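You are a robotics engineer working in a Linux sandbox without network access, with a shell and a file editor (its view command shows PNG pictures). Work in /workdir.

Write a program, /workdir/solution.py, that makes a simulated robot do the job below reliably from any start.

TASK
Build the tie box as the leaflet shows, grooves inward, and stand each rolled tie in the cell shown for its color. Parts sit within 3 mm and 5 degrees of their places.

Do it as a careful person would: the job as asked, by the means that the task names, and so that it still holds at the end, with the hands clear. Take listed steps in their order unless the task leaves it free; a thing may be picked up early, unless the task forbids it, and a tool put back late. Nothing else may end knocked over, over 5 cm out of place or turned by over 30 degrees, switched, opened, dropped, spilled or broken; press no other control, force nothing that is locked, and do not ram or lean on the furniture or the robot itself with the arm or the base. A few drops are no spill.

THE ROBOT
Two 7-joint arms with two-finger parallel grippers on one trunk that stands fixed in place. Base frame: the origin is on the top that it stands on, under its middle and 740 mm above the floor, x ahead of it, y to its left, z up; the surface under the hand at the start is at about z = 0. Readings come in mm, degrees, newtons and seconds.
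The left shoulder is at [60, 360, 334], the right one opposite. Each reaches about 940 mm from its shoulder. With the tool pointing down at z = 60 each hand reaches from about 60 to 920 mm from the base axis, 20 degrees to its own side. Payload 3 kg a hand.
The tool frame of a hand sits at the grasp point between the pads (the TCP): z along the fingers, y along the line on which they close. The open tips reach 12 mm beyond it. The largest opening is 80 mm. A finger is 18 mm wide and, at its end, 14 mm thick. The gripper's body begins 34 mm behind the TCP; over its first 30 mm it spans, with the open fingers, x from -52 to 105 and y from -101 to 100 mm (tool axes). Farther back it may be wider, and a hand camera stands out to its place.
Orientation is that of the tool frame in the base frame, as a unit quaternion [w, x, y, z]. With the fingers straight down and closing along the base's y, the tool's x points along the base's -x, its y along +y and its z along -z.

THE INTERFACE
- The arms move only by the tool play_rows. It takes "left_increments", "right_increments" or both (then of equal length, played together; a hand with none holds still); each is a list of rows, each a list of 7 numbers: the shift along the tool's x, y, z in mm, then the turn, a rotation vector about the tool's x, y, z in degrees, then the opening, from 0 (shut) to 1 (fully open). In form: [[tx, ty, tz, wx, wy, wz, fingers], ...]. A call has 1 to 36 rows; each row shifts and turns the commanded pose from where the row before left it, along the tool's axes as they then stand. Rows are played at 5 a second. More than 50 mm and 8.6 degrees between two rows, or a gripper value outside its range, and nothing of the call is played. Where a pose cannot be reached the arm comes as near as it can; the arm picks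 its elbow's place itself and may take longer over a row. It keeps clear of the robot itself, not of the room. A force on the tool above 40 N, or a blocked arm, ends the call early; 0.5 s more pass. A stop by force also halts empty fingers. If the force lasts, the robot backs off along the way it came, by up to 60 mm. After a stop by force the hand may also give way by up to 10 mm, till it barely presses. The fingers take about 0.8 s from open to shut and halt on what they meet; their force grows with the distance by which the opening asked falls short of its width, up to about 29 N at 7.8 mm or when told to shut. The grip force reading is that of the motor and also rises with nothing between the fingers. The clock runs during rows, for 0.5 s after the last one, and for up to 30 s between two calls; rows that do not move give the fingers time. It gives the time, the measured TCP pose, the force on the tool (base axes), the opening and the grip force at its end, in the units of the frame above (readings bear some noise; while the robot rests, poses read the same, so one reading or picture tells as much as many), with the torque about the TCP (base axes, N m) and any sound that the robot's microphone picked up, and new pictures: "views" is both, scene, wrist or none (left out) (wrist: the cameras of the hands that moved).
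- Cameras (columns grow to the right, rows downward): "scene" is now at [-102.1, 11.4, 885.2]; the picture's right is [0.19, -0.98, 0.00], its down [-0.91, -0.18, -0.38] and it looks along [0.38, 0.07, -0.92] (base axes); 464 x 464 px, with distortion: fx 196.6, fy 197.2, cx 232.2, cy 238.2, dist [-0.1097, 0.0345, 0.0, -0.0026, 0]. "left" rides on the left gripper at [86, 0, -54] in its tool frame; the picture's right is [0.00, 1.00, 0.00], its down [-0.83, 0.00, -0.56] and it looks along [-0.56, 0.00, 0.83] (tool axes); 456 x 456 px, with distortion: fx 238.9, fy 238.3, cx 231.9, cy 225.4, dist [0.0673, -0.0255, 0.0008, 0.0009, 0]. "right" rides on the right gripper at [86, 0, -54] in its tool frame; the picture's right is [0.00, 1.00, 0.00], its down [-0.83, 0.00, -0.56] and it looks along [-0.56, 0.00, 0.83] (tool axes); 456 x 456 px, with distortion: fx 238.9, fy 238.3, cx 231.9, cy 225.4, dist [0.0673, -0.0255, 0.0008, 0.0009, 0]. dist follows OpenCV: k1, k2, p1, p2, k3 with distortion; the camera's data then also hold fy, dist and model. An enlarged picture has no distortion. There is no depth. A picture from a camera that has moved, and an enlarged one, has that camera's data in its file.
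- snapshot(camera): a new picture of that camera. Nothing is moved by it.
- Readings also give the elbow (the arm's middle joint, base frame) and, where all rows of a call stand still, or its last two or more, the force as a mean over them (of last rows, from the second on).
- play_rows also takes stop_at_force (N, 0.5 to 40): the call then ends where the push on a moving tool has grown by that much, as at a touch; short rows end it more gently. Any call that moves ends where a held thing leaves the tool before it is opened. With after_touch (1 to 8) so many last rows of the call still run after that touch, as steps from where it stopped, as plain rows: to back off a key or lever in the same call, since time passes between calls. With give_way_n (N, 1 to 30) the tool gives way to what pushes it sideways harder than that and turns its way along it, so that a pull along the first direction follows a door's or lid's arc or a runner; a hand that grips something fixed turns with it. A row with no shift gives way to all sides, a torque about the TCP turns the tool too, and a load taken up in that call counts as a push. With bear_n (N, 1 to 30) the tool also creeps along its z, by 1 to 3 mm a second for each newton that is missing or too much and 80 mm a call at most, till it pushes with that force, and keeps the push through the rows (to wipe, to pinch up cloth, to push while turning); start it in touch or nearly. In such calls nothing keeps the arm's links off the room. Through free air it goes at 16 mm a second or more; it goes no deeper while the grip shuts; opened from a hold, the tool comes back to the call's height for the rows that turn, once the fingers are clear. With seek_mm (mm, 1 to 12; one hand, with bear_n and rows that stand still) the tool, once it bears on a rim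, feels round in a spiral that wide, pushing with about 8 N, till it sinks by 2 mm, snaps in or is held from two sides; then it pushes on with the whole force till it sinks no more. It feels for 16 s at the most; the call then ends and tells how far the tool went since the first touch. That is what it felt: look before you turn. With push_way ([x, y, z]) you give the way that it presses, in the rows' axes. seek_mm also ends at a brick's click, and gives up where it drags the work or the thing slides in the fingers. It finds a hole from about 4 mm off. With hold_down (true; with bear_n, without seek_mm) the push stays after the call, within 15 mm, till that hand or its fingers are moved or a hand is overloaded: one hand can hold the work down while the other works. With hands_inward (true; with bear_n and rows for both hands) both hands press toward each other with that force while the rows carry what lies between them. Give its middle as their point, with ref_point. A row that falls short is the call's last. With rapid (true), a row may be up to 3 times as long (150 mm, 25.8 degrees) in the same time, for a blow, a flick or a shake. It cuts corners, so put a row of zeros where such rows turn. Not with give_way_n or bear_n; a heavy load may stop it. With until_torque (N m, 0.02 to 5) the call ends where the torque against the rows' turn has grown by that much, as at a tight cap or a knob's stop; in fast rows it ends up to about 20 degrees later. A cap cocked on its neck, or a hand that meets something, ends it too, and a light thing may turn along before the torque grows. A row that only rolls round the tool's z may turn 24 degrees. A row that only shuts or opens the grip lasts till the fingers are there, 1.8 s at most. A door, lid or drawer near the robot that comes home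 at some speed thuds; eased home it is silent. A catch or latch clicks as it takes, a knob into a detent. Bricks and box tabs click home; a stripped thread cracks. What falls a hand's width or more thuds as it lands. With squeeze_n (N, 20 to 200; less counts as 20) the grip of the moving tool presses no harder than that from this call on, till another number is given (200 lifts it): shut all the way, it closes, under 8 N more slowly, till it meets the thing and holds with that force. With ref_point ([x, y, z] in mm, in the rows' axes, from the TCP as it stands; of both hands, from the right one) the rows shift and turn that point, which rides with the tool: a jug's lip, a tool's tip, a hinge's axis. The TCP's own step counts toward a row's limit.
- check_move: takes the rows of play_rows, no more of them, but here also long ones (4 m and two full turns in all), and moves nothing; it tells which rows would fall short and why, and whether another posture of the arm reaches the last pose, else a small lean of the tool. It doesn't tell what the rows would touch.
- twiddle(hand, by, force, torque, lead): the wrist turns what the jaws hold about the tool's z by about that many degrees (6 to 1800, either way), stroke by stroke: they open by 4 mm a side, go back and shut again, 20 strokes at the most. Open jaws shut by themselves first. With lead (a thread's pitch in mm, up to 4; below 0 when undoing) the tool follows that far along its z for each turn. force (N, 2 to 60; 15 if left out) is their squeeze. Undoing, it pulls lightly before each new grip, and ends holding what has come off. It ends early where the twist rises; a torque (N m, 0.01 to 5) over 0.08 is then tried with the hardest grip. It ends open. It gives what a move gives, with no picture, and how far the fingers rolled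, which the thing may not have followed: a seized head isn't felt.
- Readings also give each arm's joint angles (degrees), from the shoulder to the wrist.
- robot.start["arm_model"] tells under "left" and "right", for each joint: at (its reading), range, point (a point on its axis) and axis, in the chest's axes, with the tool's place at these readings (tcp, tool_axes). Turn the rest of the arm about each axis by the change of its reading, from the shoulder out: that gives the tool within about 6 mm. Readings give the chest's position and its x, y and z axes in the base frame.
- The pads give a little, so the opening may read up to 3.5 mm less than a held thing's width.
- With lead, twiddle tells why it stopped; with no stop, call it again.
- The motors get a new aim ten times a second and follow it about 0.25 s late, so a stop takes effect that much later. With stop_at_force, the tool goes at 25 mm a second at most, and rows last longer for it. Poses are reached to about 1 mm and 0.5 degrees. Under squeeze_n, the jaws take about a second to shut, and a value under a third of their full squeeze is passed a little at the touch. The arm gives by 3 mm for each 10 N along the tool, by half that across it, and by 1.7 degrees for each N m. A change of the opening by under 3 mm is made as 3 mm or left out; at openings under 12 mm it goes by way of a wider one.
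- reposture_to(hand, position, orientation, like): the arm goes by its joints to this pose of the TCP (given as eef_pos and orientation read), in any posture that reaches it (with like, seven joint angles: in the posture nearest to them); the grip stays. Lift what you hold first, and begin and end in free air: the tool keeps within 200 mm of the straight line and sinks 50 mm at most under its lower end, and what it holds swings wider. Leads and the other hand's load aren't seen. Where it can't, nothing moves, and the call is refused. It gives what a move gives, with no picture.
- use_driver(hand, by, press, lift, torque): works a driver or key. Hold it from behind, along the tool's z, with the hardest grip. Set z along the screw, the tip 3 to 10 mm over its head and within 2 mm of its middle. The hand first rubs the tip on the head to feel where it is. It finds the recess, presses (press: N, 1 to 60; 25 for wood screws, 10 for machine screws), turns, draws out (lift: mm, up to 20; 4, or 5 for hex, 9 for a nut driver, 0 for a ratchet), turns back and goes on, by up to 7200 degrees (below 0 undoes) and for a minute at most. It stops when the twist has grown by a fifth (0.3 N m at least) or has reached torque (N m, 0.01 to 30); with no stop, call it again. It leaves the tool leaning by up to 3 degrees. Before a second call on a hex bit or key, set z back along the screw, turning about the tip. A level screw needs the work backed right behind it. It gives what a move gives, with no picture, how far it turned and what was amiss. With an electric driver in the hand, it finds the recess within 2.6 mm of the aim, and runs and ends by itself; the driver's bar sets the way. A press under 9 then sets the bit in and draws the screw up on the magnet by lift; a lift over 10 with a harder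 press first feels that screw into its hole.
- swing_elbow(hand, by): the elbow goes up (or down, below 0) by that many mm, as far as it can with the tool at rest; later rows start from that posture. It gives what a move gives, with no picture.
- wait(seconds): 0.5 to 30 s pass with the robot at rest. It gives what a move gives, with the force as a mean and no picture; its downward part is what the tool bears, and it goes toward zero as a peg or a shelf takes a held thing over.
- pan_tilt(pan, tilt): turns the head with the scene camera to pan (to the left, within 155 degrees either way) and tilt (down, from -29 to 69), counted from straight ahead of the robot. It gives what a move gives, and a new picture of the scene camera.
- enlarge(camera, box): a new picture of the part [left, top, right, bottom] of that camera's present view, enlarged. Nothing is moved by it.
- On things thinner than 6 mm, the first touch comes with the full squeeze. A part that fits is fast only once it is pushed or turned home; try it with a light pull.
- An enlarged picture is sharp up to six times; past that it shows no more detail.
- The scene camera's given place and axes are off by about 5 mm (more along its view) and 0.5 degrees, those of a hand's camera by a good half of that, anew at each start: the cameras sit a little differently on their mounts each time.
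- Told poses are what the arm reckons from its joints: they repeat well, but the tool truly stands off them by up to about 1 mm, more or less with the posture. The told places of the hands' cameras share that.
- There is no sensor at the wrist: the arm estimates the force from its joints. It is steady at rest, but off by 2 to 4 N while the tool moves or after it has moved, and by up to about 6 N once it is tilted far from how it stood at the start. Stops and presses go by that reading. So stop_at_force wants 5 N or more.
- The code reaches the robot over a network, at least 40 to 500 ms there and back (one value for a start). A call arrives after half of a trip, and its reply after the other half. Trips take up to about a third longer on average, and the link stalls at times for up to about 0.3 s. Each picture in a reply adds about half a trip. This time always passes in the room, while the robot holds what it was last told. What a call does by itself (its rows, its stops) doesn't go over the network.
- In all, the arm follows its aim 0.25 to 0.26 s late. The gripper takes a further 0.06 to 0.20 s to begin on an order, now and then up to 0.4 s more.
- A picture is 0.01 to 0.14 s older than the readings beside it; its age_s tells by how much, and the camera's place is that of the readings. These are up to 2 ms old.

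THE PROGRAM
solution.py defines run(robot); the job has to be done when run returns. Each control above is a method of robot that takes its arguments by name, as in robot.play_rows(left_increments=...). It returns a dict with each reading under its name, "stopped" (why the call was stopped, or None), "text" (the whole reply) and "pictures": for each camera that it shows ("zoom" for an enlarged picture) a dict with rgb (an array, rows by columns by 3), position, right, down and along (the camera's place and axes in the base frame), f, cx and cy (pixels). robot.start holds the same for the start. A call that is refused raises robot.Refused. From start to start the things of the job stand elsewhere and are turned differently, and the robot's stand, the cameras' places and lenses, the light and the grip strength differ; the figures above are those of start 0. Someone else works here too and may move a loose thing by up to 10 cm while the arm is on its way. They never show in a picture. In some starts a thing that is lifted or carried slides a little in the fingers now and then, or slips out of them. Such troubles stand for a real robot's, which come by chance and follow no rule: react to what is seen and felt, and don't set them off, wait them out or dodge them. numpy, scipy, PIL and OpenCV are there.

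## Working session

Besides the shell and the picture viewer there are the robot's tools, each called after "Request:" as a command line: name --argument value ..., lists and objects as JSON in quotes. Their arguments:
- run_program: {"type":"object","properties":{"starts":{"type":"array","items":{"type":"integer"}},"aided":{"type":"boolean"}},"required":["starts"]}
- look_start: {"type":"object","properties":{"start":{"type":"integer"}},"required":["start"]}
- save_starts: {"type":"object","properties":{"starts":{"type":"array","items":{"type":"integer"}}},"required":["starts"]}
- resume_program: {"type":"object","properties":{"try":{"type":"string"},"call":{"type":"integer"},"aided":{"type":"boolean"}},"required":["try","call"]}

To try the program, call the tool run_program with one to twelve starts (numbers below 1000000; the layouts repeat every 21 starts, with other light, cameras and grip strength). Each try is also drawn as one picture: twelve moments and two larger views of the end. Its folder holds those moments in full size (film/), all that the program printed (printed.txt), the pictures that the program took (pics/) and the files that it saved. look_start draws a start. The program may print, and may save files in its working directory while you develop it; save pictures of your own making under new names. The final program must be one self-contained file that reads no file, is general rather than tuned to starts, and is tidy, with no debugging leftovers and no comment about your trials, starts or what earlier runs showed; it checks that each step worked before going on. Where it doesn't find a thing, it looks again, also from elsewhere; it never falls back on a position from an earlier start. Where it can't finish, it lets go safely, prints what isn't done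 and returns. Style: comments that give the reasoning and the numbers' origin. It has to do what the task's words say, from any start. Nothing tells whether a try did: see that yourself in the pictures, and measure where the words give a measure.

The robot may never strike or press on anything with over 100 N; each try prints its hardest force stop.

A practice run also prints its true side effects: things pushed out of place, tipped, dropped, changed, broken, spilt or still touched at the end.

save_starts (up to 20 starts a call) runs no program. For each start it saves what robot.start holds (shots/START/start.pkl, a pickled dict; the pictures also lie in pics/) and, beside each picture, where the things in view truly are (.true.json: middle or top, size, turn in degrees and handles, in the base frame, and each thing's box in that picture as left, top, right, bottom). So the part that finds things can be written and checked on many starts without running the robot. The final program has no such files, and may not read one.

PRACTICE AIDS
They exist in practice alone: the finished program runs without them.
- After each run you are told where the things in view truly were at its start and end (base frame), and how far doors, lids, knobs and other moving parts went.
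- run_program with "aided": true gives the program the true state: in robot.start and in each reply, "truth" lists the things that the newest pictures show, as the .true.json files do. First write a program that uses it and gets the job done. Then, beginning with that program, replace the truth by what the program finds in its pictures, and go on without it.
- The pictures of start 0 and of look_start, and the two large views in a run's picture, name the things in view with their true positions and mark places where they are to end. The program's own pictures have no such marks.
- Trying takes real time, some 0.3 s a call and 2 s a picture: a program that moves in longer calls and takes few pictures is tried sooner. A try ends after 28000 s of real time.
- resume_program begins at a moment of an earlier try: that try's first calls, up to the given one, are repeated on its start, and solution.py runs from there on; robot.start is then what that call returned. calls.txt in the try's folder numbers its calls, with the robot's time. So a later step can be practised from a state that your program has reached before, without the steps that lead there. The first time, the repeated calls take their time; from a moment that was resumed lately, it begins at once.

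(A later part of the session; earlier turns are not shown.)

```bash
cd /workdir && cat src/a_head.py src/c_hand.py
```

```text
"""Builds the tie box of the leaflet and stands the six ties in their cells.

All lengths are in mm and all angles in degrees.  Poses are 4 x 4 matrices in the robot's base frame.
"""
import contextlib
import copy
import functools
import itertools
import re

import cv2
import numpy as np
from scipy.optimize import least_squares, linear_sum_assignment
from scipy.signal import fftconvolve
from scipy.spatial.transform import Rotation


class Trouble(Exception):
    """A step did not work; the caller looks again and retries, or gives up."""


# ---------------------------------------------------------------------------------------------- poses

def rot(axis, angle):
    """Rotation matrices about axis 0, 1 or 2, for one angle or an array of them."""
    a = np.radians(angle)
    i, j = (axis + 1) % 3, (axis + 2) % 3
    R = np.zeros(np.shape(a) + (3, 3))
    R[..., axis, axis] = 1
    R[..., i, i] = R[..., j, j] = np.cos(a)
    R[..., j, i] = np.sin(a)
    R[..., i, j] = -np.sin(a)
    return R


def frame(position=(0, 0, 0), R=np.eye(3)):
    T = np.eye(4)
    T[:3, :3], T[:3, 3] = R, position
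    return T


def upright(x, y, z=0, yaw=0):
    return frame((x, y, z), rot(2, yaw))


def raised(T, dz):
    return frame((0, 0, dz)) @ T


def inv(T):
    return frame(-T[:3, :3].T @ T[:3, 3], T[:3, :3].T)


def apply(T, points):
    return np.asarray(points, float) @ T[:3, :3].T + T[:3, 3]


def motion(v):
    """The pose of a shift v[:3] and a rotation vector v[3:]."""
    return frame(v[:3], Rotation.from_rotvec(v[3:], degrees=True).as_matrix())


def difference(A, B):
    """Shift and rotation vector that lead from pose A to pose B, in A's axes."""
    D = inv(A) @ B
    return np.r_[D[:3, 3], Rotation.from_matrix(D[:3, :3]).as_rotvec(degrees=True)]


def yaw_of(T):
    return np.degrees(np.arctan2(T[1, 0], T[0, 0]))


def level(T, z=0):
    return upright(T[0, 3], T[1, 3], z, yaw_of(T))


def tilt_of(T):
    return np.degrees(np.arccos(np.clip(T[2, 2], -1, 1)))


def norm(v):
    return np.sqrt(np.square(v).sum(-1))


class Solid:
    """A box of half sizes `half` round `pose`, its upright edges rounded by `radius` (so also a cylinder)."""

    def __init__(self, pose, half, radius=0):
        self.pose, self.half, self.radius = pose, np.array(half, float), radius
        self.middle, self.extent = pose[:3, 3], np.abs(pose[:3, :3]) @ self.half    # of an upright box round it

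    def moved(self, T):
        return Solid(T @ self.pose, self.half, self.radius)

    def distance(self, points):
        d = np.abs((points - self.middle) @ self.pose[:3, :3]) - self.half
        a, b = d[..., 0] + self.radius, d[..., 1] + self.radius
        side = np.hypot(np.maximum(a, 0), np.maximum(b, 0)) + np.minimum(np.maximum(a, b), 0) - self.radius
        return np.hypot(np.maximum(side, 0), np.maximum(d[..., 2], 0)) + np.minimum(np.maximum(side, d[..., 2]), 0)

    def entry(self, eye, points, grow):
        """At what share of the way from the eye to each point the solid, grown by `grow`, is met; infinite if never.

        Round solids count as octagons.
        """
        axes, half = self.pose[:3, :3], self.half + grow
        if self.radius:
            axes = np.c_[axes, axes[:, :2] @ [[1, 1], [1, -1]] / 2 ** .5]
            half = np.r_[half, [(self.half[:2].sum() - 2 * self.radius) / 2 ** .5 + self.radius + grow] * 2]
        start, way = ((eye - self.middle) @ axes)[:, None], axes.T @ (points - eye).T + 1e-9
        t0, t1 = (-half[:, None] - start) / way, (half[:, None] - start) / way
        enter, leave = np.minimum(t0, t1).max(0), np.maximum(t0, t1).min(0)
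        return np.where((enter < leave) & (leave > 0), enter, np.inf)

    def hides(self, eye, points, grow):
        return self.entry(eye, points, grow) < 1


def block(xs, ys, zs, radius=0):
    """The solid between the given bounds."""
    bounds = np.array([xs, ys, zs], float)
    return Solid(frame(bounds.mean(1)), np.abs(bounds[:, 1] - bounds[:, 0]) / 2, radius)


# ---------------------------------------------------------------------------------------------- cameras and hands

class Picture:
    """An undistorted picture with the pose of the camera that took it."""

    def __init__(self, data, correction=np.eye(4), green=None):
        self.rgb, self.green = np.asarray(data['rgb'], np.float32), green
        self.f, self.centre = data['f'], np.array([data['cx'], data['cy']])
        self.told = frame(data['position'], Rotation.from_matrix(np.c_[data['right'], data['down'], data['along']]).as_matrix())
        self.pose = self.told @ correction
        self.gradients = None
        self.spheres, self.screens = np.zeros((0, 4)), []    # what of the robot was in view

    @property
    def eye(self):
        return self.pose[:3, 3]

    def pixels(self, points):
        p = (points - self.eye) @ self.pose[:3, :3]
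        return self.centre + self.f * p[..., :2] / np.maximum(p[..., 2:], 1)

    def on_level(self, pixels, z):
        """The points at height z that the pixels show."""
        xy = (np.asarray(pixels, float) - self.centre) / self.f
        rays = xy @ self.pose[:3, :2].T + self.pose[:3, 2]
        return self.eye + rays * (z - self.eye[2]) / np.minimum(rays[..., 2:], -1e-3)

    def ground(self, step):
        """The points of the table's plane that every step-th pixel shows."""
        return self.on_level(lattice(*[np.arange(0, len(self.rgb), step)] * 2, [0])[:, 1::-1], 0)

    def colours(self):
        """log(red / green), log(blue / green) and log(brightness) for each pixel."""
        logs = np.log(cv2.GaussianBlur(self.rgb, (0, 0), 1) + 3)
        return np.dstack([logs[..., 0] - logs[..., 1], logs[..., 2] - logs[..., 1], logs.mean(-1)])

    def inside(self, pixels, border=2):
        return ((pixels > border) & (pixels < np.array(self.rgb.shape[1::-1]) - 1 - border)).all(-1)

    @staticmethod
    def sample(image, pixels):
        """The image's values at an array of pixels of any shape."""
        count = pixels.size // 2
        rows = np.resize(pixels.astype(np.float32), (count // 1024 + 1, 1024, 2))    # remap takes no longer rows
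        values = cv2.remap(image, rows, None, cv2.INTER_LINEAR, borderMode=cv2.BORDER_REPLICATE)
        return values.reshape(-1, *image.shape[2:])[:count].reshape(pixels.shape[:-1] + image.shape[2:])


class Camera:
    """Takes enlarged pictures, which are sharper than the whole view and free of distortion."""

    def __init__(self, robot, name):
        self.robot, self.name = robot, name
        self.view = Picture(robot.start['pictures'][name])
        self.lens = robot.start['pictures'][name].get('dist', np.zeros(5))
        self.correction = np.eye(4)    # from the told pose of the camera to its true one
        # How this camera shows the table's pale green: the commonest colour like it on the middle of the table.
        colours = self.view.colours()[::4, ::4, :2].reshape(-1, 2)[(np.abs(self.view.ground(4)[:, :2] - (300, 80)) < (330, 480)).all(1)]
        choices = lattice(np.arange(-.3, -.03, .02), np.arange(-.3, -.05, .02), [0])[:, :2]
        self.green = max(choices, key=lambda choice: np.maximum(.05 - norm(colours - choice), 0).sum())

    def shoot(self, points=None, told=None):
        """A picture of the smallest square that holds the points; `told` is the camera's pose if it has moved."""
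        size = len(self.view.rgb)
        low, side = np.zeros(2), size
        if told is not None:
            self.view.told = told
        if points is not None:
            self.view.pose = self.view.told @ self.correction
            xy = np.clip((self.view.pixels(np.asarray(points, float)) - self.view.centre) / self.view.f, -1.3, 1.3)
            r2 = (xy ** 2).sum(-1, keepdims=True)
            uv = np.clip(self.view.centre + self.view.f * xy * (1 + self.lens[0] * r2 + self.lens[1] * r2 ** 2), 0, size)
            side = np.clip(np.ptp(uv, axis=0).max() + 6, size / 6, size)    # nothing is gained beyond six times
            low = np.clip((uv.min(0) + uv.max(0) - side) / 2, 0, size - side)
        box = [int(v) for v in (*low, *(np.floor(low) + int(side)))]
        return Picture(self.robot.enlarge(camera=self.name, box=box)['pictures']['zoom'], self.correction, self.green)


CAMERA = np.array([86., 0, -54])    # where a hand's camera sits in the tool frame


class Hand:
    """One arm with its gripper and camera.  Keeps track of the commanded pose, from which all rows count."""

    def __init__(self, robot, name):
        self.robot, self.name = robot, name
        self.arm = Arm(name, robot.start)
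        self.camera = Camera(robot, name)
        self.read(robot.start)
        self.aim, self.opening, self.posture = self.pose, 80, None
        self.mount, self.shots = frame(CAMERA, self.pose[:3, :3].T @ self.camera.view.told[:3, :3]), 1
        self.trail = []                     # the postures by which the arm has come since it last stood in the open
        self.held, self.span = None, 0      # the thing in the jaws, and its width between the pads
        # Its pose in the tool frame: now, before it turned between the pads, and before it slid there.
        self.in_hand = self.gripped = self.taken = None
        self.slope_error = None    # how far it seems turned in the pictures when it is not
        # At rest the arm stands folded and high.  The left one turns well aside; a wall keeps the right one from that.
        self.rest = np.array([-110, -20, 0, 125, 0, 80, 0.] if name == 'left' else [-5, -36, 0, 135, 0, 80, 0.])

    def read(self, reply):
        w, *xyz = reply[self.name + '_orientation']
        self.pose = frame(reply[self.name + '_eef_pos'], Rotation.from_quat([*xyz, w]).as_matrix())
        self.q = np.array(reply[self.name + '_joint angles'])
        self.width = reply[self.name + '_width']
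        self.force = np.array(reply[self.name + '_wrist_force'])
        self.stopped, self.text = reply['stopped'], reply['text']

    def spheres(self, q):
        hand = hand_spheres(self.width)
        return np.vstack([np.c_[self.arm.link_centres(q), LINK_RADII], np.c_[apply(self.arm.tool(q), hand[:, :3]), hand[:, 3]]])

    def shoot(self, points=None):
        """A picture.  The readings tell the tool's place better than it does, but it tells the axes more finely."""
        picture = self.camera.shoot(points, self.pose @ self.mount)
        picture.told[:3, 3] = apply(self.pose, CAMERA)
        picture.pose = picture.told @ self.camera.correction
        self.shots += 1
        self.mount = self.mount @ motion(difference(self.pose @ self.mount, picture.told) / self.shots)
        self.pose = picture.told @ inv(self.mount)
        return picture

    def rows(self, poses, step):
        """Rows that lead in straight lines through the poses, at most `step` mm each."""
        rows, at = [], self.aim
        for goal in poses:
            v, start = difference(at, goal), at
            count = int(max(norm(v[:3]) / step, norm(v[3:]) / min(8, step / 3))) + 1
            for i in range(1, count + 1):
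                to = start @ motion(v * i / count)
                rows.append([*map(float, difference(at, to)), self.opening / 80])
                at = to
        return rows

    def move(self, *poses, step=20, **options):
        """Goes through the poses; False if it ended at a touch that `stop_at_force` asked for."""
        rows = self.rows(poses, step)
        self.aim, self.posture = poses[-1], None
        for first in range(0, len(rows), 36):
            self.read(self.robot.play_rows(**{self.name + '_increments': rows[first:first + 36]}, **options))
            short = re.findall(r'short by ([\d.]+) mm and ([\d.]+) degrees', self.text)
            if self.stopped or short:
                self.aim = self.pose
            if self.stopped and options and re.search('as was asked|passed its limit', self.stopped):
                return False
            if self.stopped and 'left the tool' in self.stopped and not self.held:    # no news, or none for this hand
                return self.move(*poses, step=step, **options)
            self.check_stop()
            if short and norm(difference(self.pose, poses[-1])) > 3:
                self.refuse(self.q, 'it falls short')
        return True

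    def refuse(self, q, reason):
        """Gives up the present move, and keeps later plans away from the posture q."""
        self.arm.refused = np.vstack([self.arm.refused, q])
        raise Trouble(f'the {self.name} arm cannot go there: {reason}')

    def check_stop(self):
        if self.stopped and 'blocked' in self.stopped:
            self.refuse(self.q, self.stopped)
        if self.stopped:
            raise Trouble(f'the {self.name} arm was stopped: {self.stopped}')

    def bear_down(self, pose, **options):
        """Bears down with 7 N, well over the error of the force reading, and keeps that up on the way to the pose."""
        rows = self.rows([self.aim, self.aim, pose], 8)
        self.read(self.robot.play_rows(**{self.name + '_increments': rows}, bear_n=7, push_way=(-self.pose[2, :3]).tolist(), **options))
        self.aim = self.pose

    def trim(self, share):
        """Lets later moves make up for a share of the distance by which the hand has missed its aim."""
        self.aim = self.aim @ motion(share * difference(self.aim, self.pose))

    def grip(self, opening):
        self.opening = float(np.clip(opening, 13, 80)) if opening else 0    # narrower ones go by way of a wide one
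        self.move(self.aim, self.aim)

    def reposture(self, q, depth=0):
        """Turns the joints evenly to q, in parts short enough for the robot to take the direct way."""
        self.posture = None
        for part in np.linspace(self.q, q, int(np.abs(q - self.q).max() / (70, 22)[depth]) + 2)[1:]:
            T = self.arm.tool(part)
            x, y, z, w = Rotation.from_matrix(T[:3, :3]).as_quat()
            try:
                self.read(self.robot.reposture_to(hand=self.name, position=T[:3, 3].tolist(),
                                                  orientation=[float(v) for v in (w, x, y, z)], like=part.tolist()))
            except self.robot.Refused as refusal:
                if depth == 1:
                    self.refuse(part, refusal)
                self.reposture(part, depth + 1)
            self.aim = self.pose if self.stopped else T
            if self.stopped and 'left the tool' in self.stopped and not self.held:
                self.reposture(part, depth)
            self.check_stop()

    def hold(self, thing, pose, span):
        self.held, self.span, self.slope_error = thing, span, None
        self.in_hand = self.gripped = self.taken = pose

    def has_lost_its_part(self):
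        return self.held and self.width < self.span - 4    # the pads give by up to 3.5 mm

    def settle(self):
        """Lets the arm come to rest, since a picture is older than the pose that is told with it."""
        self.read(self.robot.wait(seconds=.7))
```

```bash
cd /workdir && cat src/h_build.py
```

```text
# ---------------------------------------------------------------------------------------------- building

def rim_of(shape):
    """How far above its place a part's foot meets what it goes into: peg, posts or walls."""
    return 14 if shape is POST else 60 if shape.thickness == 9 else 50


def ends_of(shape):
    return lattice((-shape.half[0], shape.half[0]), [0], [0])


def between_pads(shape, T):
    """The nearest pose to T, in the tool frame, in which a part lies flat and midway between the pads."""
    across = T[:3, :3] @ T[1, :3].round()
    R = Rotation.from_rotvec(np.cross(across, (0, 1, 0))).as_matrix() @ T[:3, :3]
    return frame((T @ shape.middle)[:3, 3] * (1, 0, 1), R) @ inv(shape.middle)


# Offsets to try where a part catches: it has 0.5 mm of play to each side.
SIDEWAYS = 0, 0, .5, -.5, .9, -.9, 1.4, -1.4
AROUND = np.vstack([(0, 0), circle(.7, 4), circle(1.2, 8)[1::2], circle(1.4, 4)])
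WORTH_ADJUSTING = .65    # of the task's tolerance; the rest is about what the measuring may be off by


class Builder(Lookout):
    """Takes parts and puts them into the box."""

    def seated(self):
        return [thing for thing in self.things if thing.seat is not None]

    def put_base(self, pose):
        self.base.pose = pose
        for thing in self.seated():
            thing.pose = pose @ thing.seat

    def find_box(self, picture, reach=0, least=.5):
        """Measures the base with all that is built on it as one piece; tells whether `least` of its edges agree.

        The box has many edges side by side, so a move of up to `reach` mm is believed only if it fits clearly better.
        """
        parts = [self.base] + [thing for thing in self.seated() if not thing.shape.round]
        shape, solids, guesses = together(parts, self.base.pose), self.hiders(*parts), [self.base.pose]
        if reach:
            guesses.append(search(picture, shape, level(self.base.pose), (reach, reach, 0, 0, 0, reach / 3), solids)[1])
        # Height and tilt are left as free as the arm's told pose is unsure.
        fits = [fit([picture], shape, guess, (3, 3, .4, .08, .08, .3), solids, level(guess)) for guess in guesses]
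        pose, share, length = fits[-1] if fits[-1][2] > 1.1 * fits[0][2] else fits[0]
        log('  box %.2f %d' % (share, length), difference(self.base.pose, pose), 'z %.2f tilt %.2f' % (pose[2, 3], tilt_of(pose)))  #D
        if share > least:
            self.put_base(pose)
        return share > least

    def find_load(self, hand, picture, reach=0):
        """Measures how the held part lies between the pads; tells whether that worked.

        It turns there under a light touch but hardly slides, and seen from above the two look much alike.
        So a slide, of up to `reach` mm, is believed only where it explains the picture clearly better.

        Of a board on edge only the outline shows well.  The light on its rounded edges makes its slope seem up to
        3 degrees off, but always by the same; so that error is noted while the board has not yet touched anything.
        """
        shape, solids = hand.held.shape, self.hiders(hand.held)
        on_edge = shape.long and hand.span == shape.thickness
        model = shape.outline(apply(inv(hand.gripped), CAMERA)) if on_edge else shape
        if on_edge and hand.slope_error is None:
            pose = fit([picture], model, hand.pose @ hand.gripped, (.4, .3, 0, .1, 0, .1), solids)[0]
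            hand.gripped = hand.in_hand = between_pads(shape, inv(hand.pose) @ pose)
        model = together([Thing(hand.held.name, model, hand.gripped)], np.eye(4))    # so that it turns about the pads
        start = hand.pose @ frame(R=rot(1, hand.slope_error or 0)) @ hand.in_hand @ inv(hand.gripped)
        (pose, share, length), slid = fit([picture], model, start, (.15, .3, .15, .1, 3, .1), solids, hand.pose), False
        if reach and not (on_edge and share > .5):
            for guess in [start] + [search(picture, model, start, (r, 0, r, 0, r, 0), solids)[1] for r in (reach / 2, reach)]:
                prior = hand.pose @ motion(difference(hand.pose, guess) * (1, 0, 1, 0, 1, 0))
                other = fit([picture], model, guess, (3, .3, 3, .1, 3, .1), solids, prior)
                if other[2] > (1 if slid else 1.1) * length:
                    (pose, share, length), slid = other, True
        log('  load %.2f %d' % (share, length), difference(hand.pose, pose), hand.slope_error and '%.1f' % hand.slope_error, 'SLID' * slid)  #D
        if share > .5:
            if slid or hand.slope_error is None:
                hand.slope_error = np.clip(difference(hand.pose, pose)[4], -3, 3) if on_edge and not slid else 0
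            hand.in_hand = frame(R=rot(1, -hand.slope_error)) @ inv(hand.pose) @ pose @ hand.gripped
            if slid:
                hand.gripped = between_pads(shape, hand.in_hand)
        return share > .5

    def find_seat(self, thing, picture):
        """Measures how a part sits in the box.  Returns how well it shows: over 0.6 if well, under 0.4 if it is gone."""
        solids = self.hiders(thing)
        if thing.shape.round:
            pose, score = find_roll(picture, thing.pose, 10, solids)
            score *= 1.5
        else:
            # Height and lean hardly show from above, so they are held at those of a part that is home.
            pose, score, length = fit([picture], thing.shape, thing.pose, (1, 1, .05, .1, .05, 2), solids,
                                      self.base.pose @ level(thing.seat, FLOOR))
            score = min(score, length / 160)
        if score > .6:
            thing.pose, thing.seat = pose, inv(self.base.pose) @ pose
        log('  seat', thing.name, '%.2f' % score, score > .6, difference(thing.place, thing.seat))  #D
        return score

    def inspect(self):
        """Measures each part of the box from above, and from other sides those that are not seen well."""
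        scores, found = dict.fromkeys(self.seated(), 0), False
        for rank in range(4):
            hand = self.go_and_see(apply(self.base.pose, ring(PEGS, (FLOOR, 72))), 270, [self.base] + self.seated(), rank)
            picture = self.shoot(hand, apply(self.base.pose, ring(rectangle(140, 105), (0, 72))))
            # If the box has been moved, the felt's edges may pass for the base's; so at first only a very good fit counts.
            if self.find_box(picture, 6, .55 if rank else .72) or self.find_box(picture, 15, .72):
                scores, found = {thing: max(score, self.find_seat(thing, picture)) for thing, score in scores.items()}, True
                self.put_base(level(self.base.pose))
                if min(scores.values(), default=1) > .6:
                    return
            else:
                self.put_base(self.search_moved([self.base] + self.seated(), self.base.pose))
        if not found:
            raise Trouble('cannot find the box')
        for thing, score in scores.items():
            if score < .45:
                self.forget(thing)

    def fitted(self, shape, place):
        """Where a part enters best, given how the parts that it goes into really stand."""
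        if shape is POST:    # outward within its play, which leaves the walls more room
            return place @ frame((-.25, -.25, 0))
        if shape.round:
            return place
        ends = apply(place, ends_of(shape) + (0, 0, 50))
        for end in ends:
            holder = min(self.seated(), key=lambda thing: thing.shape.hull[0].moved(thing.place).distance(end))
            end[:] = apply(holder.seat @ inv(holder.place), end)
        return upright(*ends.mean(0)[:2], FLOOR, np.degrees(np.arctan2(*(ends[1] - ends[0])[1::-1])))

    def home(self, shape, place):
        """Where a part is pushed home.  A board draws its holders to the middle of their play, but a cross divider
        has to meet the slot of the long one."""
        if shape is BOARDS['cross divider']:
            long, = self.named('long divider')
            return frame((long.seat @ inv(long.place) @ place - place)[:3, 3] * (1, 1, 0)) @ place
        return place if shape.long else self.fitted(shape, place)

    def take(self, thing, move):
        """Picks a part up as planned; False if things turn out to stand so that the plan no longer holds."""
        hand, shape, width = move.hand, thing.shape, span(thing.shape, move.grip)
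        hand.grip(opening(shape, move.grip))
        self.travel(hand, move.pick[0])
        picture = self.shoot(hand)
        self.take_stock(hand, [picture])
        if thing in self.racked() and not self.find_rack(picture, 4, 1):
            self.search_rack()
            return False
        if thing not in self.things or not self.confirm(hand, thing):
            return False
        source = most_like(shape, thing.pose, move.source)
        grasp, off = source @ move.grip, difference(move.source, source)
        above = frame((move.pick[1] - move.source @ move.grip)[:3, 3]) @ grasp
        way = np.array([grasp + share * (above - grasp) for share in (0, .2, .4, .7, 1)])
        if norm(off[:3]) > 15 or norm(off[3:]) > 8 or self.space(hand, hand.width, [thing]).hand_gap(way).min() < -1:
            return False
        if by_edges(shape, move.grip):    # they are thin, so the fingertips go down to what it lies on
            grasp = grasp @ frame((0, 0, 2.5))
        if not self.close_on(hand, above, grasp, width):
            self.forget(thing)
            return False
        self.things.remove(thing)
        hand.hold(thing, between_pads(shape, inv(hand.pose) @ source), width)
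        hand.move(above)
        return True

    @staticmethod
    def close_on(hand, above, grasp, width):
        """Comes down from `above` and grips something of that width; False, and back up, if that is not what it meets."""
        before = hand.opening
        hand.move(above)
        hand.trim(.5)
        if hand.move(grasp, stop_at_force=8) or norm((hand.pose - grasp)[:3, 3]) < 5:
            hand.grip(0)
            log('gripped', hand.width, difference(grasp, hand.pose), hand.force)  #D
            if abs(hand.width - width + 1) < 3:
                return True
            hand.grip(before)
        log('MISSED', difference(grasp, hand.pose))  #D
        hand.move(above)
        return False

    def let_go(self, hand, pose, lift):
        """Leaves the held part at that pose and withdraws by the shift `lift`."""
        thing, hand.held = hand.held, None
        thing.pose = pose
        self.things.append(thing)
        hand.grip(hand.span + LET_GO)
        hand.move(frame(lift) @ hand.aim)

    def watch_load(self, hand, reach=0):
        """Measures the held part anew, and returns the picture of the whole view."""
        if hand.has_lost_its_part():
            raise Trouble(f'the {hand.held.name} has slipped out')
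        picture = self.shoot(hand)
        # A tie has no sharp outline, and with 7 mm of room to each side its pose at the grip is good enough.
        if not (hand.held.shape.round or self.find_load(hand, picture, reach) or self.find_load(hand, picture, 12)):
            raise Trouble(f'lost sight of the {hand.held.name}')
        if norm(difference(hand.taken, hand.in_hand)[3:]) > 14:    # the hand would have to lean too far to make up for it
            raise Trouble(f'the {hand.held.name} has turned in the fingers')
        return picture

    def watch(self, hand, reach=0):
        """Measures the held part and the box in one picture, so that errors of the arm and camera cancel."""
        picture = self.watch_load(hand, reach)
        if not (self.find_box(picture, reach) or self.find_box(picture, 10)):
            raise Trouble('lost sight of the box')

    def offset(self, hand, seat, point):
        """How far a point of the held part is from where it would be at `seat`, in the part's axes."""
        return apply(inv(self.base.pose @ seat) @ hand.pose @ hand.in_hand, point) - point

    def carry(self, hand, *seats, **options):
        """Moves the held part through these poses in the base's frame."""
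        return hand.move(*[self.base.pose @ seat @ inv(hand.in_hand) for seat in seats], **options)

    def hover(self, hand, path, point, tolerances):
        """Brings a point of the held part just above the rim; path(h) is the part's pose with that point h above it.

        The joints stick and slip, which scatters each approach by about 0.3 mm.  So it is repeated till one is good,
        always from above, since the joints then do not jump as they go on downward.
        """
        for _ in range(12):
            self.carry(hand, *map(path, (9, 6, 4, 2.5)))
            if (np.abs(self.offset(hand, path(2.5), point)) < tolerances).all():
                self.watch(hand)
                if (np.abs(self.offset(hand, path(2.5), point)) < tolerances).all():
                    return
            log('  hover', self.offset(hand, path(2.5), point))  #D
            hand.trim(.5)

    def enter(self, hand, path, point, tolerances, nudges):
        """Pecks till a point of the held part has gone past the rim; path(h) is its pose with that point h above it."""
        for nudge in nudges:
            def nudged(height):
                return path(height) @ frame((*nudge, 0))

            self.hover(hand, nudged, point, tolerances)
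            before = self.offset(hand, path(0), point)  #D
            self.carry(hand, nudged(-5.5), stop_at_force=8)
            self.watch(hand)
            after = self.offset(hand, path(0), point)  #D
            log('PECK', hand.held.name, np.array(point), nudge, before, after, 'IN' if after[2] < -2.8 else 'BLOCKED', hand.force)  #D
            if self.offset(hand, path(0), point)[2] < -2.8:
                return
            self.carry(hand, nudged(6))
            self.watch(hand, 4)
        raise Trouble(f'the {hand.held.name} does not go in')

    def enter_board(self, hand, rim):
        """Sets a board into its grooves one end at a time, since each has only 0.5 mm of play to either side.

        The far end, which the camera cannot see, goes in first and short of its groove's bottom.  It is then pushed
        against that bottom, whose post or wall yields a little, and that leaves the near end room to swing down.
        """
        half = hand.held.shape.half
        way = -np.sign(hand.in_hand[0, 0])
        far = way * np.array([half[0], 0, 0])

        def sloping(along, far_height, near_height):
            slope = way * np.degrees(np.arcsin((near_height - far_height) / 2 / half[0]))
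            return rim @ frame(far + (way * along, 0, far_height), rot(1, slope)) @ frame(-far)

        nudges = [(0, side) for side in SIDEWAYS]
        self.enter(hand, lambda height: sloping(-half[1] / 2.8, height, height + 11), far, (.7, .25, 1), nudges)
        self.enter(hand, lambda height: sloping(.7, -5.5, height), -far, (.55, .25, 1), nudges)

    def lower(self, hand, seat):
        """Pushes the held part home.  Where it catches, as a cross divider does at its slot, the hand feels for the way."""
        def height():    # straight below the pads, where it does not change if the part turns between them
            return self.offset(hand, seat, inv(hand.in_hand)[:3, 3] * (1, 0, 0))[2]

        shape = hand.held.shape
        for attempt in range(4):
            slowly = [z for z in (5, 3.5, 2, 1, 0, -1, -2) if z < height()]    # for a soft landing
            self.carry(hand, *[raised(seat, z) for z in (height(), *slowly)], stop_at_force=8)
            log('LOWER', '%.1f' % height(), hand.force, bool(hand.stopped))  #D
            if height() < (10 if shape.round else 1.2 + attempt):    # a tie may have slid down in the fingers unseen
                return
            self.watch_load(hand)
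            log('  ends', self.offset(hand, seat, ends_of(hand.held.shape)).ravel())  #D
            ends = self.offset(hand, seat, ends_of(shape))[:, 2]
            if ends.max() > rim_of(shape) - 3 or np.ptp(ends) > 14:    # one end has stayed on the rim
                break
            hand.bear_down(hand.aim, seek_mm=2)
            log('SEEK', '%.1f' % height(), hand.force, hand.stopped)  #D
            self.watch_load(hand)
            log('  ends', self.offset(hand, seat, ends_of(hand.held.shape)).ravel())  #D
            if height() < 1.2 + attempt:
                return
            # It goes on from where it has found its way, and is lifted a little so that it comes level again.
            seat = seat @ frame(self.offset(hand, seat, np.zeros(3)) * (1, 1, 0) / 2)
            self.carry(hand, raised(seat, height() + 3), stop_at_force=12)
        raise Trouble(f'the {hand.held.name} does not go home')

    def insert(self, hand, move, place):
        """Carries the held part to its place in the box and leaves it there; tells whether it then shows there."""
        thing, shape = hand.held, hand.held.shape
        self.travel(hand, move.place[0])
        self.watch(hand, 6)
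        place = most_like(shape, place, inv(self.base.pose) @ move.target)
        rim, seat = raised(self.fitted(shape, place), rim_of(shape)), self.home(shape, place)
        if shape.long:
            self.enter_board(hand, rim)
        elif shape is POST:    # the peg's tip is tapered
            self.enter(hand, lambda height: raised(rim, height), np.zeros(3), (.6, .6, 1), 1.7 * AROUND)
        else:
            self.hover(hand, lambda height: raised(rim, height + 2), np.zeros(3), (.8, .8, 2))
        self.lower(hand, seat)
        thing.place, thing.seat = place, seat
        self.let_go(hand, self.base.pose @ seat, (move.place[1] - move.target @ move.grip)[:3, 3])
        return self.review(hand, thing)

    def review(self, hand, thing):
        """Measures a part of the box from just above it; tells whether it shows well."""
        picture = self.shoot(hand)
        seen = self.find_box(picture, 2) and self.find_seat(thing, picture) > .6
        self.put_base(level(self.base.pose))
        return seen

    @staticmethod
    def fault(thing):
        """How badly a part sits, as a share of the 3 mm and 5 degrees that the task allows."""
        off = difference(thing.place, thing.seat)
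        return max(norm(off[:3]) / 3, norm(off[3:]) / 5)

    def adjust(self, thing):
        """Takes hold of a part that sits badly in the box and sets it right."""
        shape, goal = thing.shape, self.base.pose @ thing.place
        # The jaws close square to the part's place, which turns a twisted post back; there they stay over the walls.
        square = frame(thing.pose[:3, 3] + (0, 0, 13 * (shape is POST)), goal[:3, :3])
        grasps = [(cost, same @ grip) for cost, grip in grips(shape) for same in same_poses(shape, square)]
        width = shape.thickness + LET_GO + 2 * (shape is POST)
        hand, grasp, (posture, above) = self.approach(grasps, width, [thing], 72)
        log('===== adjust', thing.name, hand and hand.name, difference(thing.place, thing.seat))  #D
        if hand is None:
            return
        hand.grip(width)
        self.travel(hand, posture)
        before = thing.pose
        self.review(hand, thing)
        grasp, above = (frame((thing.pose - before)[:3, 3]) @ pose for pose in (grasp, above))
        if self.fault(thing) < WORTH_ADJUSTING or not self.close_on(hand, above, grasp, shape.thickness):
            return
        shift = (self.base.pose @ thing.place - thing.pose)[:3, 3]
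        if shape.round:
            hand.move(raised(grasp, 3), frame(shift + (0, 0, 3)) @ grasp)
        hand.move(frame(shift - (0, 0, 1.5)) @ grasp, step=1.5, stop_at_force=10)
        hand.grip(width)
        hand.move(frame(shift) @ above)
        thing.seat = thing.place
        self.put_base(self.base.pose)
        self.review(hand, thing)

    def tidy(self):
        """Checks every part of the box and sets right those that have used up most of their tolerance."""
        for last in False, False, False, True:
            self.inspect()
            faulty = [thing for thing in self.seated() if self.fault(thing) > (1 if last else WORTH_ADJUSTING)]
            if not faulty:
                return
            if last:
                raise Trouble('not seated: ' + ', '.join(thing.name for thing in faulty))
            for thing in faulty:
                self.adjust(thing)
```

```bash
cd /workdir && cat src/e_vision.py
```

```text
# ---------------------------------------------------------------------------------------------- finding things by colour

# Colours as measured against the table top, which takes out each camera's cast and exposure:
# log(red / green), log(blue / green), the tolerance of these two, and the range of log(brightness).
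COLOURS = {
    'table': (0, 0, .09, -1, .7), 'red': (1.15, .2, .42, -2, .5), 'blue': (-.25, .75, .3, -2, .5),
    'yellow': (.33, -.95, .3, -1.2, .8), 'green': (-.6, -.3, .27, -2, .2), 'purple': (.52, .8, .27, -2, .5),
    'white': (.12, .1, .08, -.25, 1.2), 'felt': (.17, .02, .08, -.3, .6), 'post': (.38, -.36, .16, -1.3, .6),
    'dark wood': (.44, -.14, .17, -1.5, -.2), 'red wood': (.75, -.35, .24, -2.2, .1), 'pale wood': (.27, -.25, .13, -.9, .7),
    'teal': (-.7, .05, .3, -2, 0)}
CELL = 4    # of the grid on which things are searched; it covers the table
GRID = np.stack(np.meshgrid(np.arange(-140, 760, CELL), np.arange(-820, 900, CELL), indexing='ij'), -1).astype(float)


def look_up(values, points):
    """What a map on the grid holds at these points."""
    return Picture.sample(values.astype(np.float32), (points[..., 1::-1] - GRID[0, 0, ::-1]) / CELL)


def tints(picture):
    """The picture in the terms of COLOURS."""
    colours = picture.colours()
    table = norm(colours[..., :2] - picture.green) < .07
    return colours - (np.median(colours[table], 0) if table.mean() > .02 else (*picture.green, np.median(colours[..., 2])))


def likeness(tint, colour):
    red, blue, tolerance, dark, bright = COLOURS[colour]
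    lit = np.clip(np.minimum(tint[..., 2] - dark, bright - tint[..., 2]) / .15 + .5, 0, 1)
    return (np.clip(2.5 - 1.5 * norm(tint[..., :2] - (red, blue)) / tolerance, 0, 1) * lit).astype(np.float32)


def covered(picture, points, solids, grow):
    """Which points are hidden in the picture by the robot or by one of the solids."""
    rays = points - picture.eye
    hidden = np.zeros(len(points), bool)
    for solid in solids:
        hidden |= solid.hides(picture.eye, points, grow)
    for solid, margin in picture.screens:
        hidden |= solid.hides(picture.eye, points, margin)
    centres, lengths = picture.spheres[:, :3] - picture.eye, norm(rays)[:, None]
    along = np.clip(rays / lengths @ centres.T, 0, lengths)
    misses = norm(centres) ** 2 - 2 * along * (rays / lengths @ centres.T) + along ** 2
    return hidden | (misses < picture.spheres[:, 3] ** 2).any(1)


class Evidence:
    """Where on the table some pictures show which colour, leaving out the robot and the things already explained."""

    def __init__(self, pictures):
        self.pictures, self.tints = pictures, [tints(picture) for picture in pictures]
        pixels = lattice(*[np.arange(1.5, len(pictures[0].rgb) + 8, 4)] * 2, [0])[:, 1::-1]
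        self.grounds = [picture.on_level(pixels, 0) for picture in pictures]
        self.hidden = [covered(picture, ground, [], 0) for picture, ground in zip(pictures, self.grounds)]

    def explain(self, solids):
        for picture, ground, hidden in zip(self.pictures, self.grounds, self.hidden):
            for solid in solids:
                hidden |= solid.hides(picture.eye, ground, 4)

    def level(self, colour, z):
        """How much each cell of the grid, at height z, looks like the colour, and whether it is seen at all."""
        total = np.zeros(GRID.shape, np.float32)
        for picture, tint, hidden in zip(self.pictures, self.tints, self.hidden):
            side = round(len(hidden) ** .5)
            seen = cv2.resize(1 - hidden.reshape(side, side).astype(np.float32), None, fx=4, fy=4)[:len(tint), :len(tint)]
            corner = np.r_[GRID[0, 0], z] - picture.eye
            rays = picture.pose[:3, :3].T @ np.c_[(0, CELL, 0), (CELL, 0, 0), corner]
            lens = np.array([[picture.f, 0, picture.centre[0]], [0, picture.f, picture.centre[1]], [0, 0, 1]])
            warped = cv2.warpPerspective(np.dstack([likeness(tint, colour) * seen, seen]), lens @ rays, GRID.shape[1::-1],
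                                         flags=cv2.INTER_LINEAR | cv2.WARP_INVERSE_MAP)
            total += warped * ((GRID - GRID[0, 0]) @ picture.pose[:2, 2] + corner @ picture.pose[:3, 2] > 0)[..., None]
        return total[..., 0] / np.maximum(total[..., 1], 1), np.minimum(total[..., 1], 1)

    def patch(self, colour, allowed):
        """The place with most of that colour on it, and what share of a square of 20 mm that is."""
        share = np.where(allowed, cv2.blur(self.level(colour, 12)[0], (5, 5)), 0)
        return share.max(), GRID[np.unravel_index(share.argmax(), share.shape)]

    def best(self, shape, allowed=True, rest=np.eye(4), turns=None):
        """The score (1 at best) and the pose of the best match.  What is not seen counts a little for it."""
        layers = {}
        for colour, weight, points in shape.marks:
            for x, y, z in apply(rest, points):
                layers.setdefault((colour, round(z / 2) * 2), []).append((x, y, weight / len(points)))
        maps = {key: self.level(*key) for key in layers}
        maps = {key: like + .3 * (1 - seen) for key, (like, seen) in maps.items()}
        half = int(max(norm(np.array(points)[:, :2]).max() for points in layers.values()) / CELL) + 1
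        found = []
        for turn in turns or shape.turns:
            score = 0
            for key, points in layers.items():
                kernel = np.zeros((2 * half + 1,) * 2, np.float32)
                cells = np.round(np.array(points)[:, :2] @ rot(2, turn)[:2, :2].T / CELL).astype(int) + half
                np.add.at(kernel, tuple(cells.T), np.array(points)[:, 2])
                score = score + cv2.filter2D(maps[key], -1, kernel, borderType=cv2.BORDER_REPLICATE)
            score = np.where(allowed, cv2.GaussianBlur(score, (3, 3), 0), -1)
            at = np.unravel_index(score.argmax(), score.shape)
            found.append((float(score[at]), upright(*GRID[at], 0, turn) @ rest))
        return max(found, key=lambda match: match[0])


# ---------------------------------------------------------------------------------------------- measuring things by edges

def gradients(picture):
    """The colour gradients along the picture's columns and rows, and the least one that stands for an edge."""
    if picture.gradients is None:
        smooth = cv2.GaussianBlur(picture.rgb, (0, 0), .9)
        du, dv = (cv2.Sobel(smooth, -1, *order, scale=1 / 8) for order in ((1, 0), (0, 1)))
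        grain = np.percentile(np.hypot(norm(du), norm(dv)), 30)
        picture.gradients = du, dv, 1.5 * grain + .008 * smooth.mean(-1)
    return picture.gradients


def visible_edges(picture, shape, pose, solids, spacing):
    """Points about `spacing` pixels apart on those edges that the picture should show, and their directions."""
    edges, eye = shape.edges, apply(inv(pose), picture.eye)
    ends = picture.pixels(apply(pose, edges))
    counts = np.clip(norm(ends[:, 1] - ends[:, 0]) / spacing, 0, 200).round().astype(int)
    index = np.repeat(np.arange(len(edges)), counts)
    share = np.concatenate([(np.arange(count) + .5) / max(count, 1) for count in counts])
    ways = edges[index, 1] - edges[index, 0]
    points = edges[index, 0] + share[:, None] * ways
    placed = apply(pose, points)
    keep = picture.inside(picture.pixels(placed), 4) & ((placed - picture.eye) @ picture.pose[:3, 2] > 15)
    for solid in shape.blocks:
        keep &= ~solid.hides(eye, points, -.3)
    keep[keep] = ~covered(picture, placed[keep], solids, .7)
    return points[keep], ways[keep] / norm(ways[keep])[:, None]


def normals_of(picture, pose, points, ways):
    pixels = picture.pixels(apply(pose, points))
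    along = picture.pixels(apply(pose, points + ways)) - pixels
    return pixels, along[:, ::-1] * (-1, 1) / (norm(along)[:, None] + 1e-9)


def search(picture, shape, pose, ranges, solids):
    """Tries a grid of shifts and turns within `ranges`, then finer ones, for the pose whose edges lie best on
    the picture's.  Returns the length of edge that agrees, in pixels, and that pose."""
    du, dv, floor = gradients(picture)
    uu, vv, uv = (du * du).sum(-1), (dv * dv).sum(-1), (du * dv).sum(-1)
    # Edges as vectors of twice their angle, so that they can be blurred; strong ones count no more than clear ones.
    field = np.dstack([uu - vv, 2 * uv]) / (uu + vv + (2.5 * floor) ** 2)[..., None]
    pixel = norm(apply(pose, (0, 0, shape.height / 2)) - picture.eye) / picture.f
    levers = np.r_[1, 1, 1, np.radians([max(shape.size, shape.height) * .7] * 2 + [shape.size * .7])]
    spans = np.array(ranges) * levers
    while True:
        step = max(spans.max() / (80, 18, 5, 3)[(spans > 0).sum() - 1], .8 * pixel)
        points, ways = visible_edges(picture, shape, pose, solids, max(5, step / pixel))
        if len(points) < 6:
            return 0, pose
        moves = np.array(list(itertools.product(*[np.linspace(-s, s, 2 * int(np.ceil(s / step)) + 1) for s in spans]))) / levers
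        turns = pose[:3, :3] @ Rotation.from_rotvec(moves[:, 3:], degrees=True).as_matrix()
        pixels = picture.pixels(points @ np.swapaxes(turns, 1, 2) + apply(pose, moves[:, None, :3]))
        x, y = normals_of(picture, pose, points, ways)[1].T
        blurred = cv2.GaussianBlur(field, (0, 0), max(.6 * step / pixel, .6))
        scores = (picture.sample(blurred, pixels) * np.c_[x * x - y * y, 2 * x * y]).sum((1, 2))
        pose = pose @ motion(moves[scores.argmax()])
        if step <= 1.5 * pixel:
            return 5 * scores.max(), pose
        spans = np.minimum(spans, 1.5 * step)


def match_edges(picture, shape, pose, solids, reach):
    """For points on the model's edges, the nearest edge in the picture within `reach` pixels across them.

    Returns the points that have one, the normals, the edges' places along these, and the directions of all edges tried.
    """
    points, ways = visible_edges(picture, shape, pose, solids, 4)
    if not len(points):
        return points, np.zeros((0, 2)), np.zeros(0), ways
    pixels, normals = normals_of(picture, pose, points, ways)
    du, dv, floor = gradients(picture)
    steps = np.arange(-reach - .5, reach + .6, .5)
    probes = pixels[:, None, None] + normals[:, None, None] * steps[:, None, None] + (normals[:, ::-1] * (-1, 1))[:, None, None] * [[-1.5], [0], [1.5]]
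    across = norm((picture.sample(du, probes) * normals[:, 0, None, None, None] + picture.sample(dv, probes) * normals[:, 1, None, None, None]).mean(2))
    across /= picture.sample(floor, pixels)[:, None]
    before, here, after = across[:, :-2], across[:, 1:-1], across[:, 2:]
    merit = np.where((here > before) & (here >= after) & (here > 1.3), np.sqrt(here) * np.exp(-(steps[1:-1] / reach) ** 2), 0)
    rows, best = np.arange(len(points)), merit.argmax(1)
    before, here, after = before[rows, best], here[rows, best], after[rows, best]
    offsets = steps[1:-1][best] + .25 * (before - after) / np.minimum(before - 2 * here + after, -1e-6)
    found = merit.max(1) > 0
    return points[found], normals[found], ((pixels * normals).sum(1) + offsets)[found], np.vstack([ways[found], ways[~found]])


def misfit(picture, pose, matches):
    points, normals, places, _ = matches
    return (picture.pixels(apply(pose, points)) * normals).sum(1) - places


def fit(pictures, shape, pose, spread, solids, prior=None):
    """Refines a nearly right pose.  `spread` tells how far it may be off `prior` along and about its own axes.

    Returns the pose, the share of its visible edges that lie on edges of the pictures, and their length in pixels.
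    A wrong pose may well fit all edges of one direction, so the share is held to that of the worse direction.
    """
    prior, spread = pose if prior is None else prior, np.maximum(spread, 1e-3)
    for reach in 4, 3, 2:
        matches = [match_edges(picture, shape, pose, solids, reach) for picture in pictures]
        for _ in range(3):
            errors = np.array([np.concatenate([misfit(picture, pose @ motion(v), m) for picture, m in zip(pictures, matches)])
                               for v in np.vstack([np.zeros(6), .01 * np.eye(6)])])
            J, weights = (errors[1:] - errors[0]) / .01, 1 / (1 + (errors[0] / (.25 * reach)) ** 2)
            pose = pose @ motion(np.linalg.solve(J * weights @ J.T + np.diag(spread ** -2.),
                                                 difference(pose, prior) / spread ** 2 - J * weights @ errors[0]))
    agreeing = np.abs(errors[0]) < 1.2
    tried, good = np.vstack([m[3] for m in matches]), np.vstack([m[3][:len(m[0])] for m in matches])[agreeing]
    few = 4 + len(tried) / 12    # so few points of a direction prove nothing
    by_direction = ((good ** 2).sum(0) + few) / ((tried ** 2).sum(0) + few)
    return pose, min(len(good) / max(len(tried), 1), by_direction[:2].min() + .1), 4 * len(good)


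def find_roll(picture, pose, reach, solids):
    """Finds the middle of a tie's top, round which the lines of its spiral run, within `reach` mm of the pose.

    Returns the pose and how well the edges there run round it: 0.55 to 0.8 on a tie, under 0.25 elsewhere.
    """
    step, radius = .5, 22
    span = np.arange(-reach - radius, reach + radius + .1, step)
    points = apply(pose, lattice(span, span, [75]))
    pixels = picture.pixels(points)
    top = np.log(picture.sample(picture.rgb.max(-1), pixels) + 3).reshape(len(span), -1)
    slope = np.stack(np.gradient(cv2.GaussianBlur(top, (0, 0), 1.2)), -1) @ (1, 1j)
    seen = (picture.inside(pixels) & ~covered(picture, points, solids, 1)).reshape(top.shape)
    around = lattice(*[np.arange(-radius, radius + .1, step)] * 2, [0]) @ (1, 1j, 0)
    band = (np.abs(around) > 6) & (np.abs(around) < radius)
    kernel = (band * np.exp(-2j * np.angle(around))).reshape(round(len(around) ** .5), -1) / band.sum()
    scores = fftconvolve(seen * slope ** 2 / (np.abs(slope) ** 2 + .02 ** 2), kernel, 'valid').real
    # A spiral's curves have their centres on a small circle, so the peak is smoothed over that.
    best = np.array(np.unravel_index(cv2.GaussianBlur(scores, (0, 0), 1.5 / step).argmax(), scores.shape))
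    return pose @ frame((*(best * step - reach), 0)), scores.max()


def calibrate(camera, pictures, base, solids, camera_spread, base_spread):
    """Finds how the camera truly sits, from pictures of the base, and corrects the base's pose with it."""
    matches = []
    for picture in pictures:
        pose = search(picture, BASE, base.pose, (34, 34, 0, 0, 0, 5), solids)[1]
        pose = search(picture, BASE, pose, (8, 8, 10, 0, 0, 1), solids)[1]
        pose, share, length = fit([picture], BASE, pose, (9, 9, 6, 1, 1, 3), solids)
        if share < .75 or length < 100:
            raise Trouble(f'the {camera.name} camera does not see the base clearly')
        matches.append(match_edges(picture, BASE, pose, solids, 2))
    # Besides, each view may be off a little by itself, as the arm's told poses are.
    spread = np.r_[camera_spread, base_spread, np.tile([.3] * 3 + [.06] * 3, len(pictures))]

    def errors(scaled):
        v = (scaled * spread).reshape(-1, 6)
        for picture, own in zip(pictures, v[2:]):
            picture.pose = picture.told @ motion(v[0] + own)
        pixels = np.concatenate([misfit(picture, base.pose @ motion(v[1]), m) for picture, m in zip(pictures, matches)])
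        return np.r_[np.arcsinh(3 * pixels) / 3, scaled]

    result = least_squares(errors, np.zeros(len(spread)))
    v = (result.x * spread).reshape(-1, 6)
    if np.abs(v[2:, :3]).max() > 1.5:
        raise Trouble(f'the views of the {camera.name} camera do not agree')
    camera.correction, base.pose = motion(v[0]), base.pose @ motion(v[1])
    for picture in pictures:
        picture.pose = picture.told @ camera.correction
    return result, v


# ---------------------------------------------------------------------------------------------- parts that have fallen

def votes(picture, colour, things, on_table, spot):
    """For every second pixel: how far the view is free, and how well (up to 1) or badly (down to -1) a part of
    that colour would explain the pixel, compared with what is known to be there."""
    tint, ground = tints(picture)[::2, ::2], picture.ground(2)
    # The gaps of a tie's spiral and its stripes, up to 5 mm wide, are filled in.
    side = 2 * round(1.25 * picture.f / norm(picture.eye - spot)) + 1
    like = cv2.morphologyEx(likeness(tint, colour), cv2.MORPH_CLOSE, np.ones((side, side))).ravel()
    tint, free = tint.reshape(-1, 3), np.ones(len(ground))
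    known = likeness(tint, 'table')
    for thing in things:
        entry = np.min([solid.entry(picture.eye, ground, 1) for solid in thing.solids], 0)
        front = entry < free
        free[front] = entry[front]
        known[front] = np.max([likeness(tint[front], mark[0]) for mark in thing.shape.marks], 0)
    hidden = covered(picture, ground, [], 0) | (look_up(on_table, ground) < 1)    # the floor is as brown as the parts
    layers = np.c_[free * norm(ground - picture.eye), ~hidden * (like - np.maximum(known, .4 - like))]
    return layers.astype(np.float32).reshape(round(len(ground) ** .5), -1, 2)


def find_anyhow(pictures, shape, things, on_table, spot, reach):
    """Finds a part by its colour in pictures from different sides, however it lies within `reach` mm of the spot.

    Many random poses each climb to where the part's outline covers most of its colour; the worst drop out on the way.
    Returns the best score (about 1 if all is seen well) and the last few poses.
    """
    random, hull = np.random.default_rng(0), shape.hull[0]
    skin = apply(hull.pose, random.uniform(-1, 1, (20000, 3)) * (hull.half + 1))
    skin = skin[np.abs(hull.distance(skin)) < 1][:700]
    normals = np.stack([hull.distance(skin + d) - hull.distance(skin - d) for d in .05 * np.eye(3)], -1) * 10
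    skin -= normals * hull.distance(skin)[:, None] + hull.pose[:3, 3]
    sharp = [votes(picture, shape.marks[0][0], things, on_table, (*spot, 20)) for picture in pictures]

    def blurred(mm):
        sigmas = [max(mm * picture.f / norm(picture.eye - (*spot, 20)) / 2, .5) for picture in pictures]
        return [np.dstack([layers[..., 0], cv2.GaussianBlur(layers[..., 1], (0, 0), sigma)]) for layers, sigma in zip(sharp, sigmas)]

    def score(maps, points, normals=None):
        total = 0
        for picture, layers in zip(pictures, maps):
            rays, pixels = picture.eye - points, picture.pixels(points)
            free, vote = np.moveaxis(picture.sample(layers, pixels / 2), -1, 0)
            facing = 1 if normals is None else np.maximum((normals * rays).sum(-1), 0) / norm(rays)
            total = total + facing * vote * (picture.inside(pixels) & (norm(rays) < free + 5))
        return 4 * total.mean(-1) / len(pictures)    # a convex body shows a quarter of its skin

    middles = random.uniform((*(spot - reach), 3), (*(spot + reach), 110), (40000, 3))
    middles = middles[np.argsort(-score(blurred(3), middles[:, None]))[random.integers(600, size=800) ** 2 // 600]]
    turns = Rotation.random(800, random_state=0).as_matrix()
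    turns[::2] = rot(2, random.uniform(0, 360, 400)) @ rot(0, random.choice((0, 90), 400))    # standing or lying flat
    levers = np.sqrt((hull.half ** 2).sum() - hull.half ** 2)
    for step, keep in (14, 400), (10, 200), (7, 100), (5, 50), (3, 24), (2, 12), (1, 6):
        maps, count = blurred(step / 2), int(100 + 600 / step)
        for _ in range(5):
            moves = random.normal(0, step, (len(middles), 6, 6)) * (random.random((len(middles), 6, 6)) < .5)
            moves[:, 0] = 0
            middles = middles[:, None] + moves[..., :3]
            turns = turns[:, None] @ Rotation.from_rotvec(moves[..., 3:].reshape(-1, 3) / levers).as_matrix().reshape(-1, 6, 3, 3)
            axes, up = np.swapaxes(turns, -1, -2), np.abs(turns[..., 2, :])
            lowest = up @ (hull.half - (hull.radius, hull.radius, 0)) + hull.radius * norm(up[..., :2])
            middles[..., 2] = np.maximum(middles[..., 2], lowest)    # nothing sinks into the table
            scores = score(maps, skin[:count] @ axes + middles[..., None, :], normals[:count] @ axes)
            best = np.arange(len(scores)), scores.argmax(1)
            middles, turns, scores = middles[best], turns[best], scores[best]
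        order = np.argsort(-scores)[:keep]
        middles, turns = middles[order], turns[order]
    return scores.max(), [frame(middle, R) @ inv(shape.middle) for middle, R in zip(middles, turns)]


def top_shows(picture, pose, solids):
    """1 if the picture shows a post's brass dot or its socket where the pose has them, -1 if the other way round, else 0."""
    for sign, z in (1, POST.height), (-1, 0):
        points = apply(pose, np.vstack([core(2, [z]), ring([(-8, -8), (-8, 0), (0, -8), (-8, 8), (8, -8)], [z])]))
        ray, pixels = picture.eye - points[0], picture.pixels(points)
        if sign * pose[:3, 2] @ ray > .25 * norm(ray) and picture.inside(pixels).all() and not covered(picture, points, solids, 0).any():
            # Against the wood round it the socket is darker and redder (0.3 to 0.9 by this measure), the dot less blue (0 to -1.1).
            tint = picture.sample(tints(picture), pixels)
            hollow = (np.median(tint[:9], 0) - np.median(tint[9:], 0)) @ (2, 1, -.4)
            return sign * (int(hollow < .05) - int(hollow > .22))
    return 0


def at_rest(shape, pose, tolerance):
    """The pose in which the part lies or stands flat on the table or the base, if that is within the tolerance."""
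    if shape.round:
        pose = pose @ upright(0, 0, 0, np.degrees(np.arctan2(pose[2, 1], pose[2, 0])))
    up = pose[2, :3]
    face = np.sign(up) * (np.abs(up) == np.abs(up).max())
    R = pose[:3, :3] @ Rotation.align_vectors([up], [face])[0].as_matrix()
    rest = upright(*(pose @ shape.middle)[:2, 3]) @ shape.resting(R)
    points = shape.edges.reshape(-1, 3)
    off, z = min((norm(apply(raised(rest, z), points) - apply(pose, points)).max(), z) for z in (0, FLOOR))
    return raised(rest, z) if off < tolerance else pose


def measure_anyhow(pictures, shape, poses, solids):
    """Picks the best of some rough poses by the part's edges, and tells which way round it is.  None if none fits."""
    if shape.round:    # a tie's two ends are alike
        pose = poses[0] if poses[0][2, 2] > 0 else shape.turned_over(poses[0], rot(0, 180))
        return at_rest(shape, pose, 8)

    def best(poses):
        return max((fit(pictures, shape, pose, (4, 4, 4, 6, 6, 6), solids) for pose in poses), key=lambda result: result[1] * result[2])

    flips = rot(2, np.arange(0, 360, 90)) if shape is POST else [np.eye(3), *(rot(axis, 180) for axis in range(3))]
    pose = best([shape.turned_over(pose, R) for pose in poses for R in flips])[0]
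    pose, share, length = best([shape.turned_over(pose, R) for R in flips])
    log('  anyhow %.2f %d' % (share, length), [top_shows(picture, pose, solids) for picture in pictures] if shape is POST else '')  #D
    if shape is POST and sum(top_shows(picture, pose, solids) for picture in pictures) < 0:
        pose = shape.turned_over(pose, POST_END_FOR_END)
    elif shape.thickness == 9 and pose[2, 2] < 0:    # a wall's two edges are alike
        pose = shape.turned_over(pose, rot(1, 180))
    return at_rest(shape, pose, 2.5) if share > .55 and length > 200 else None
```

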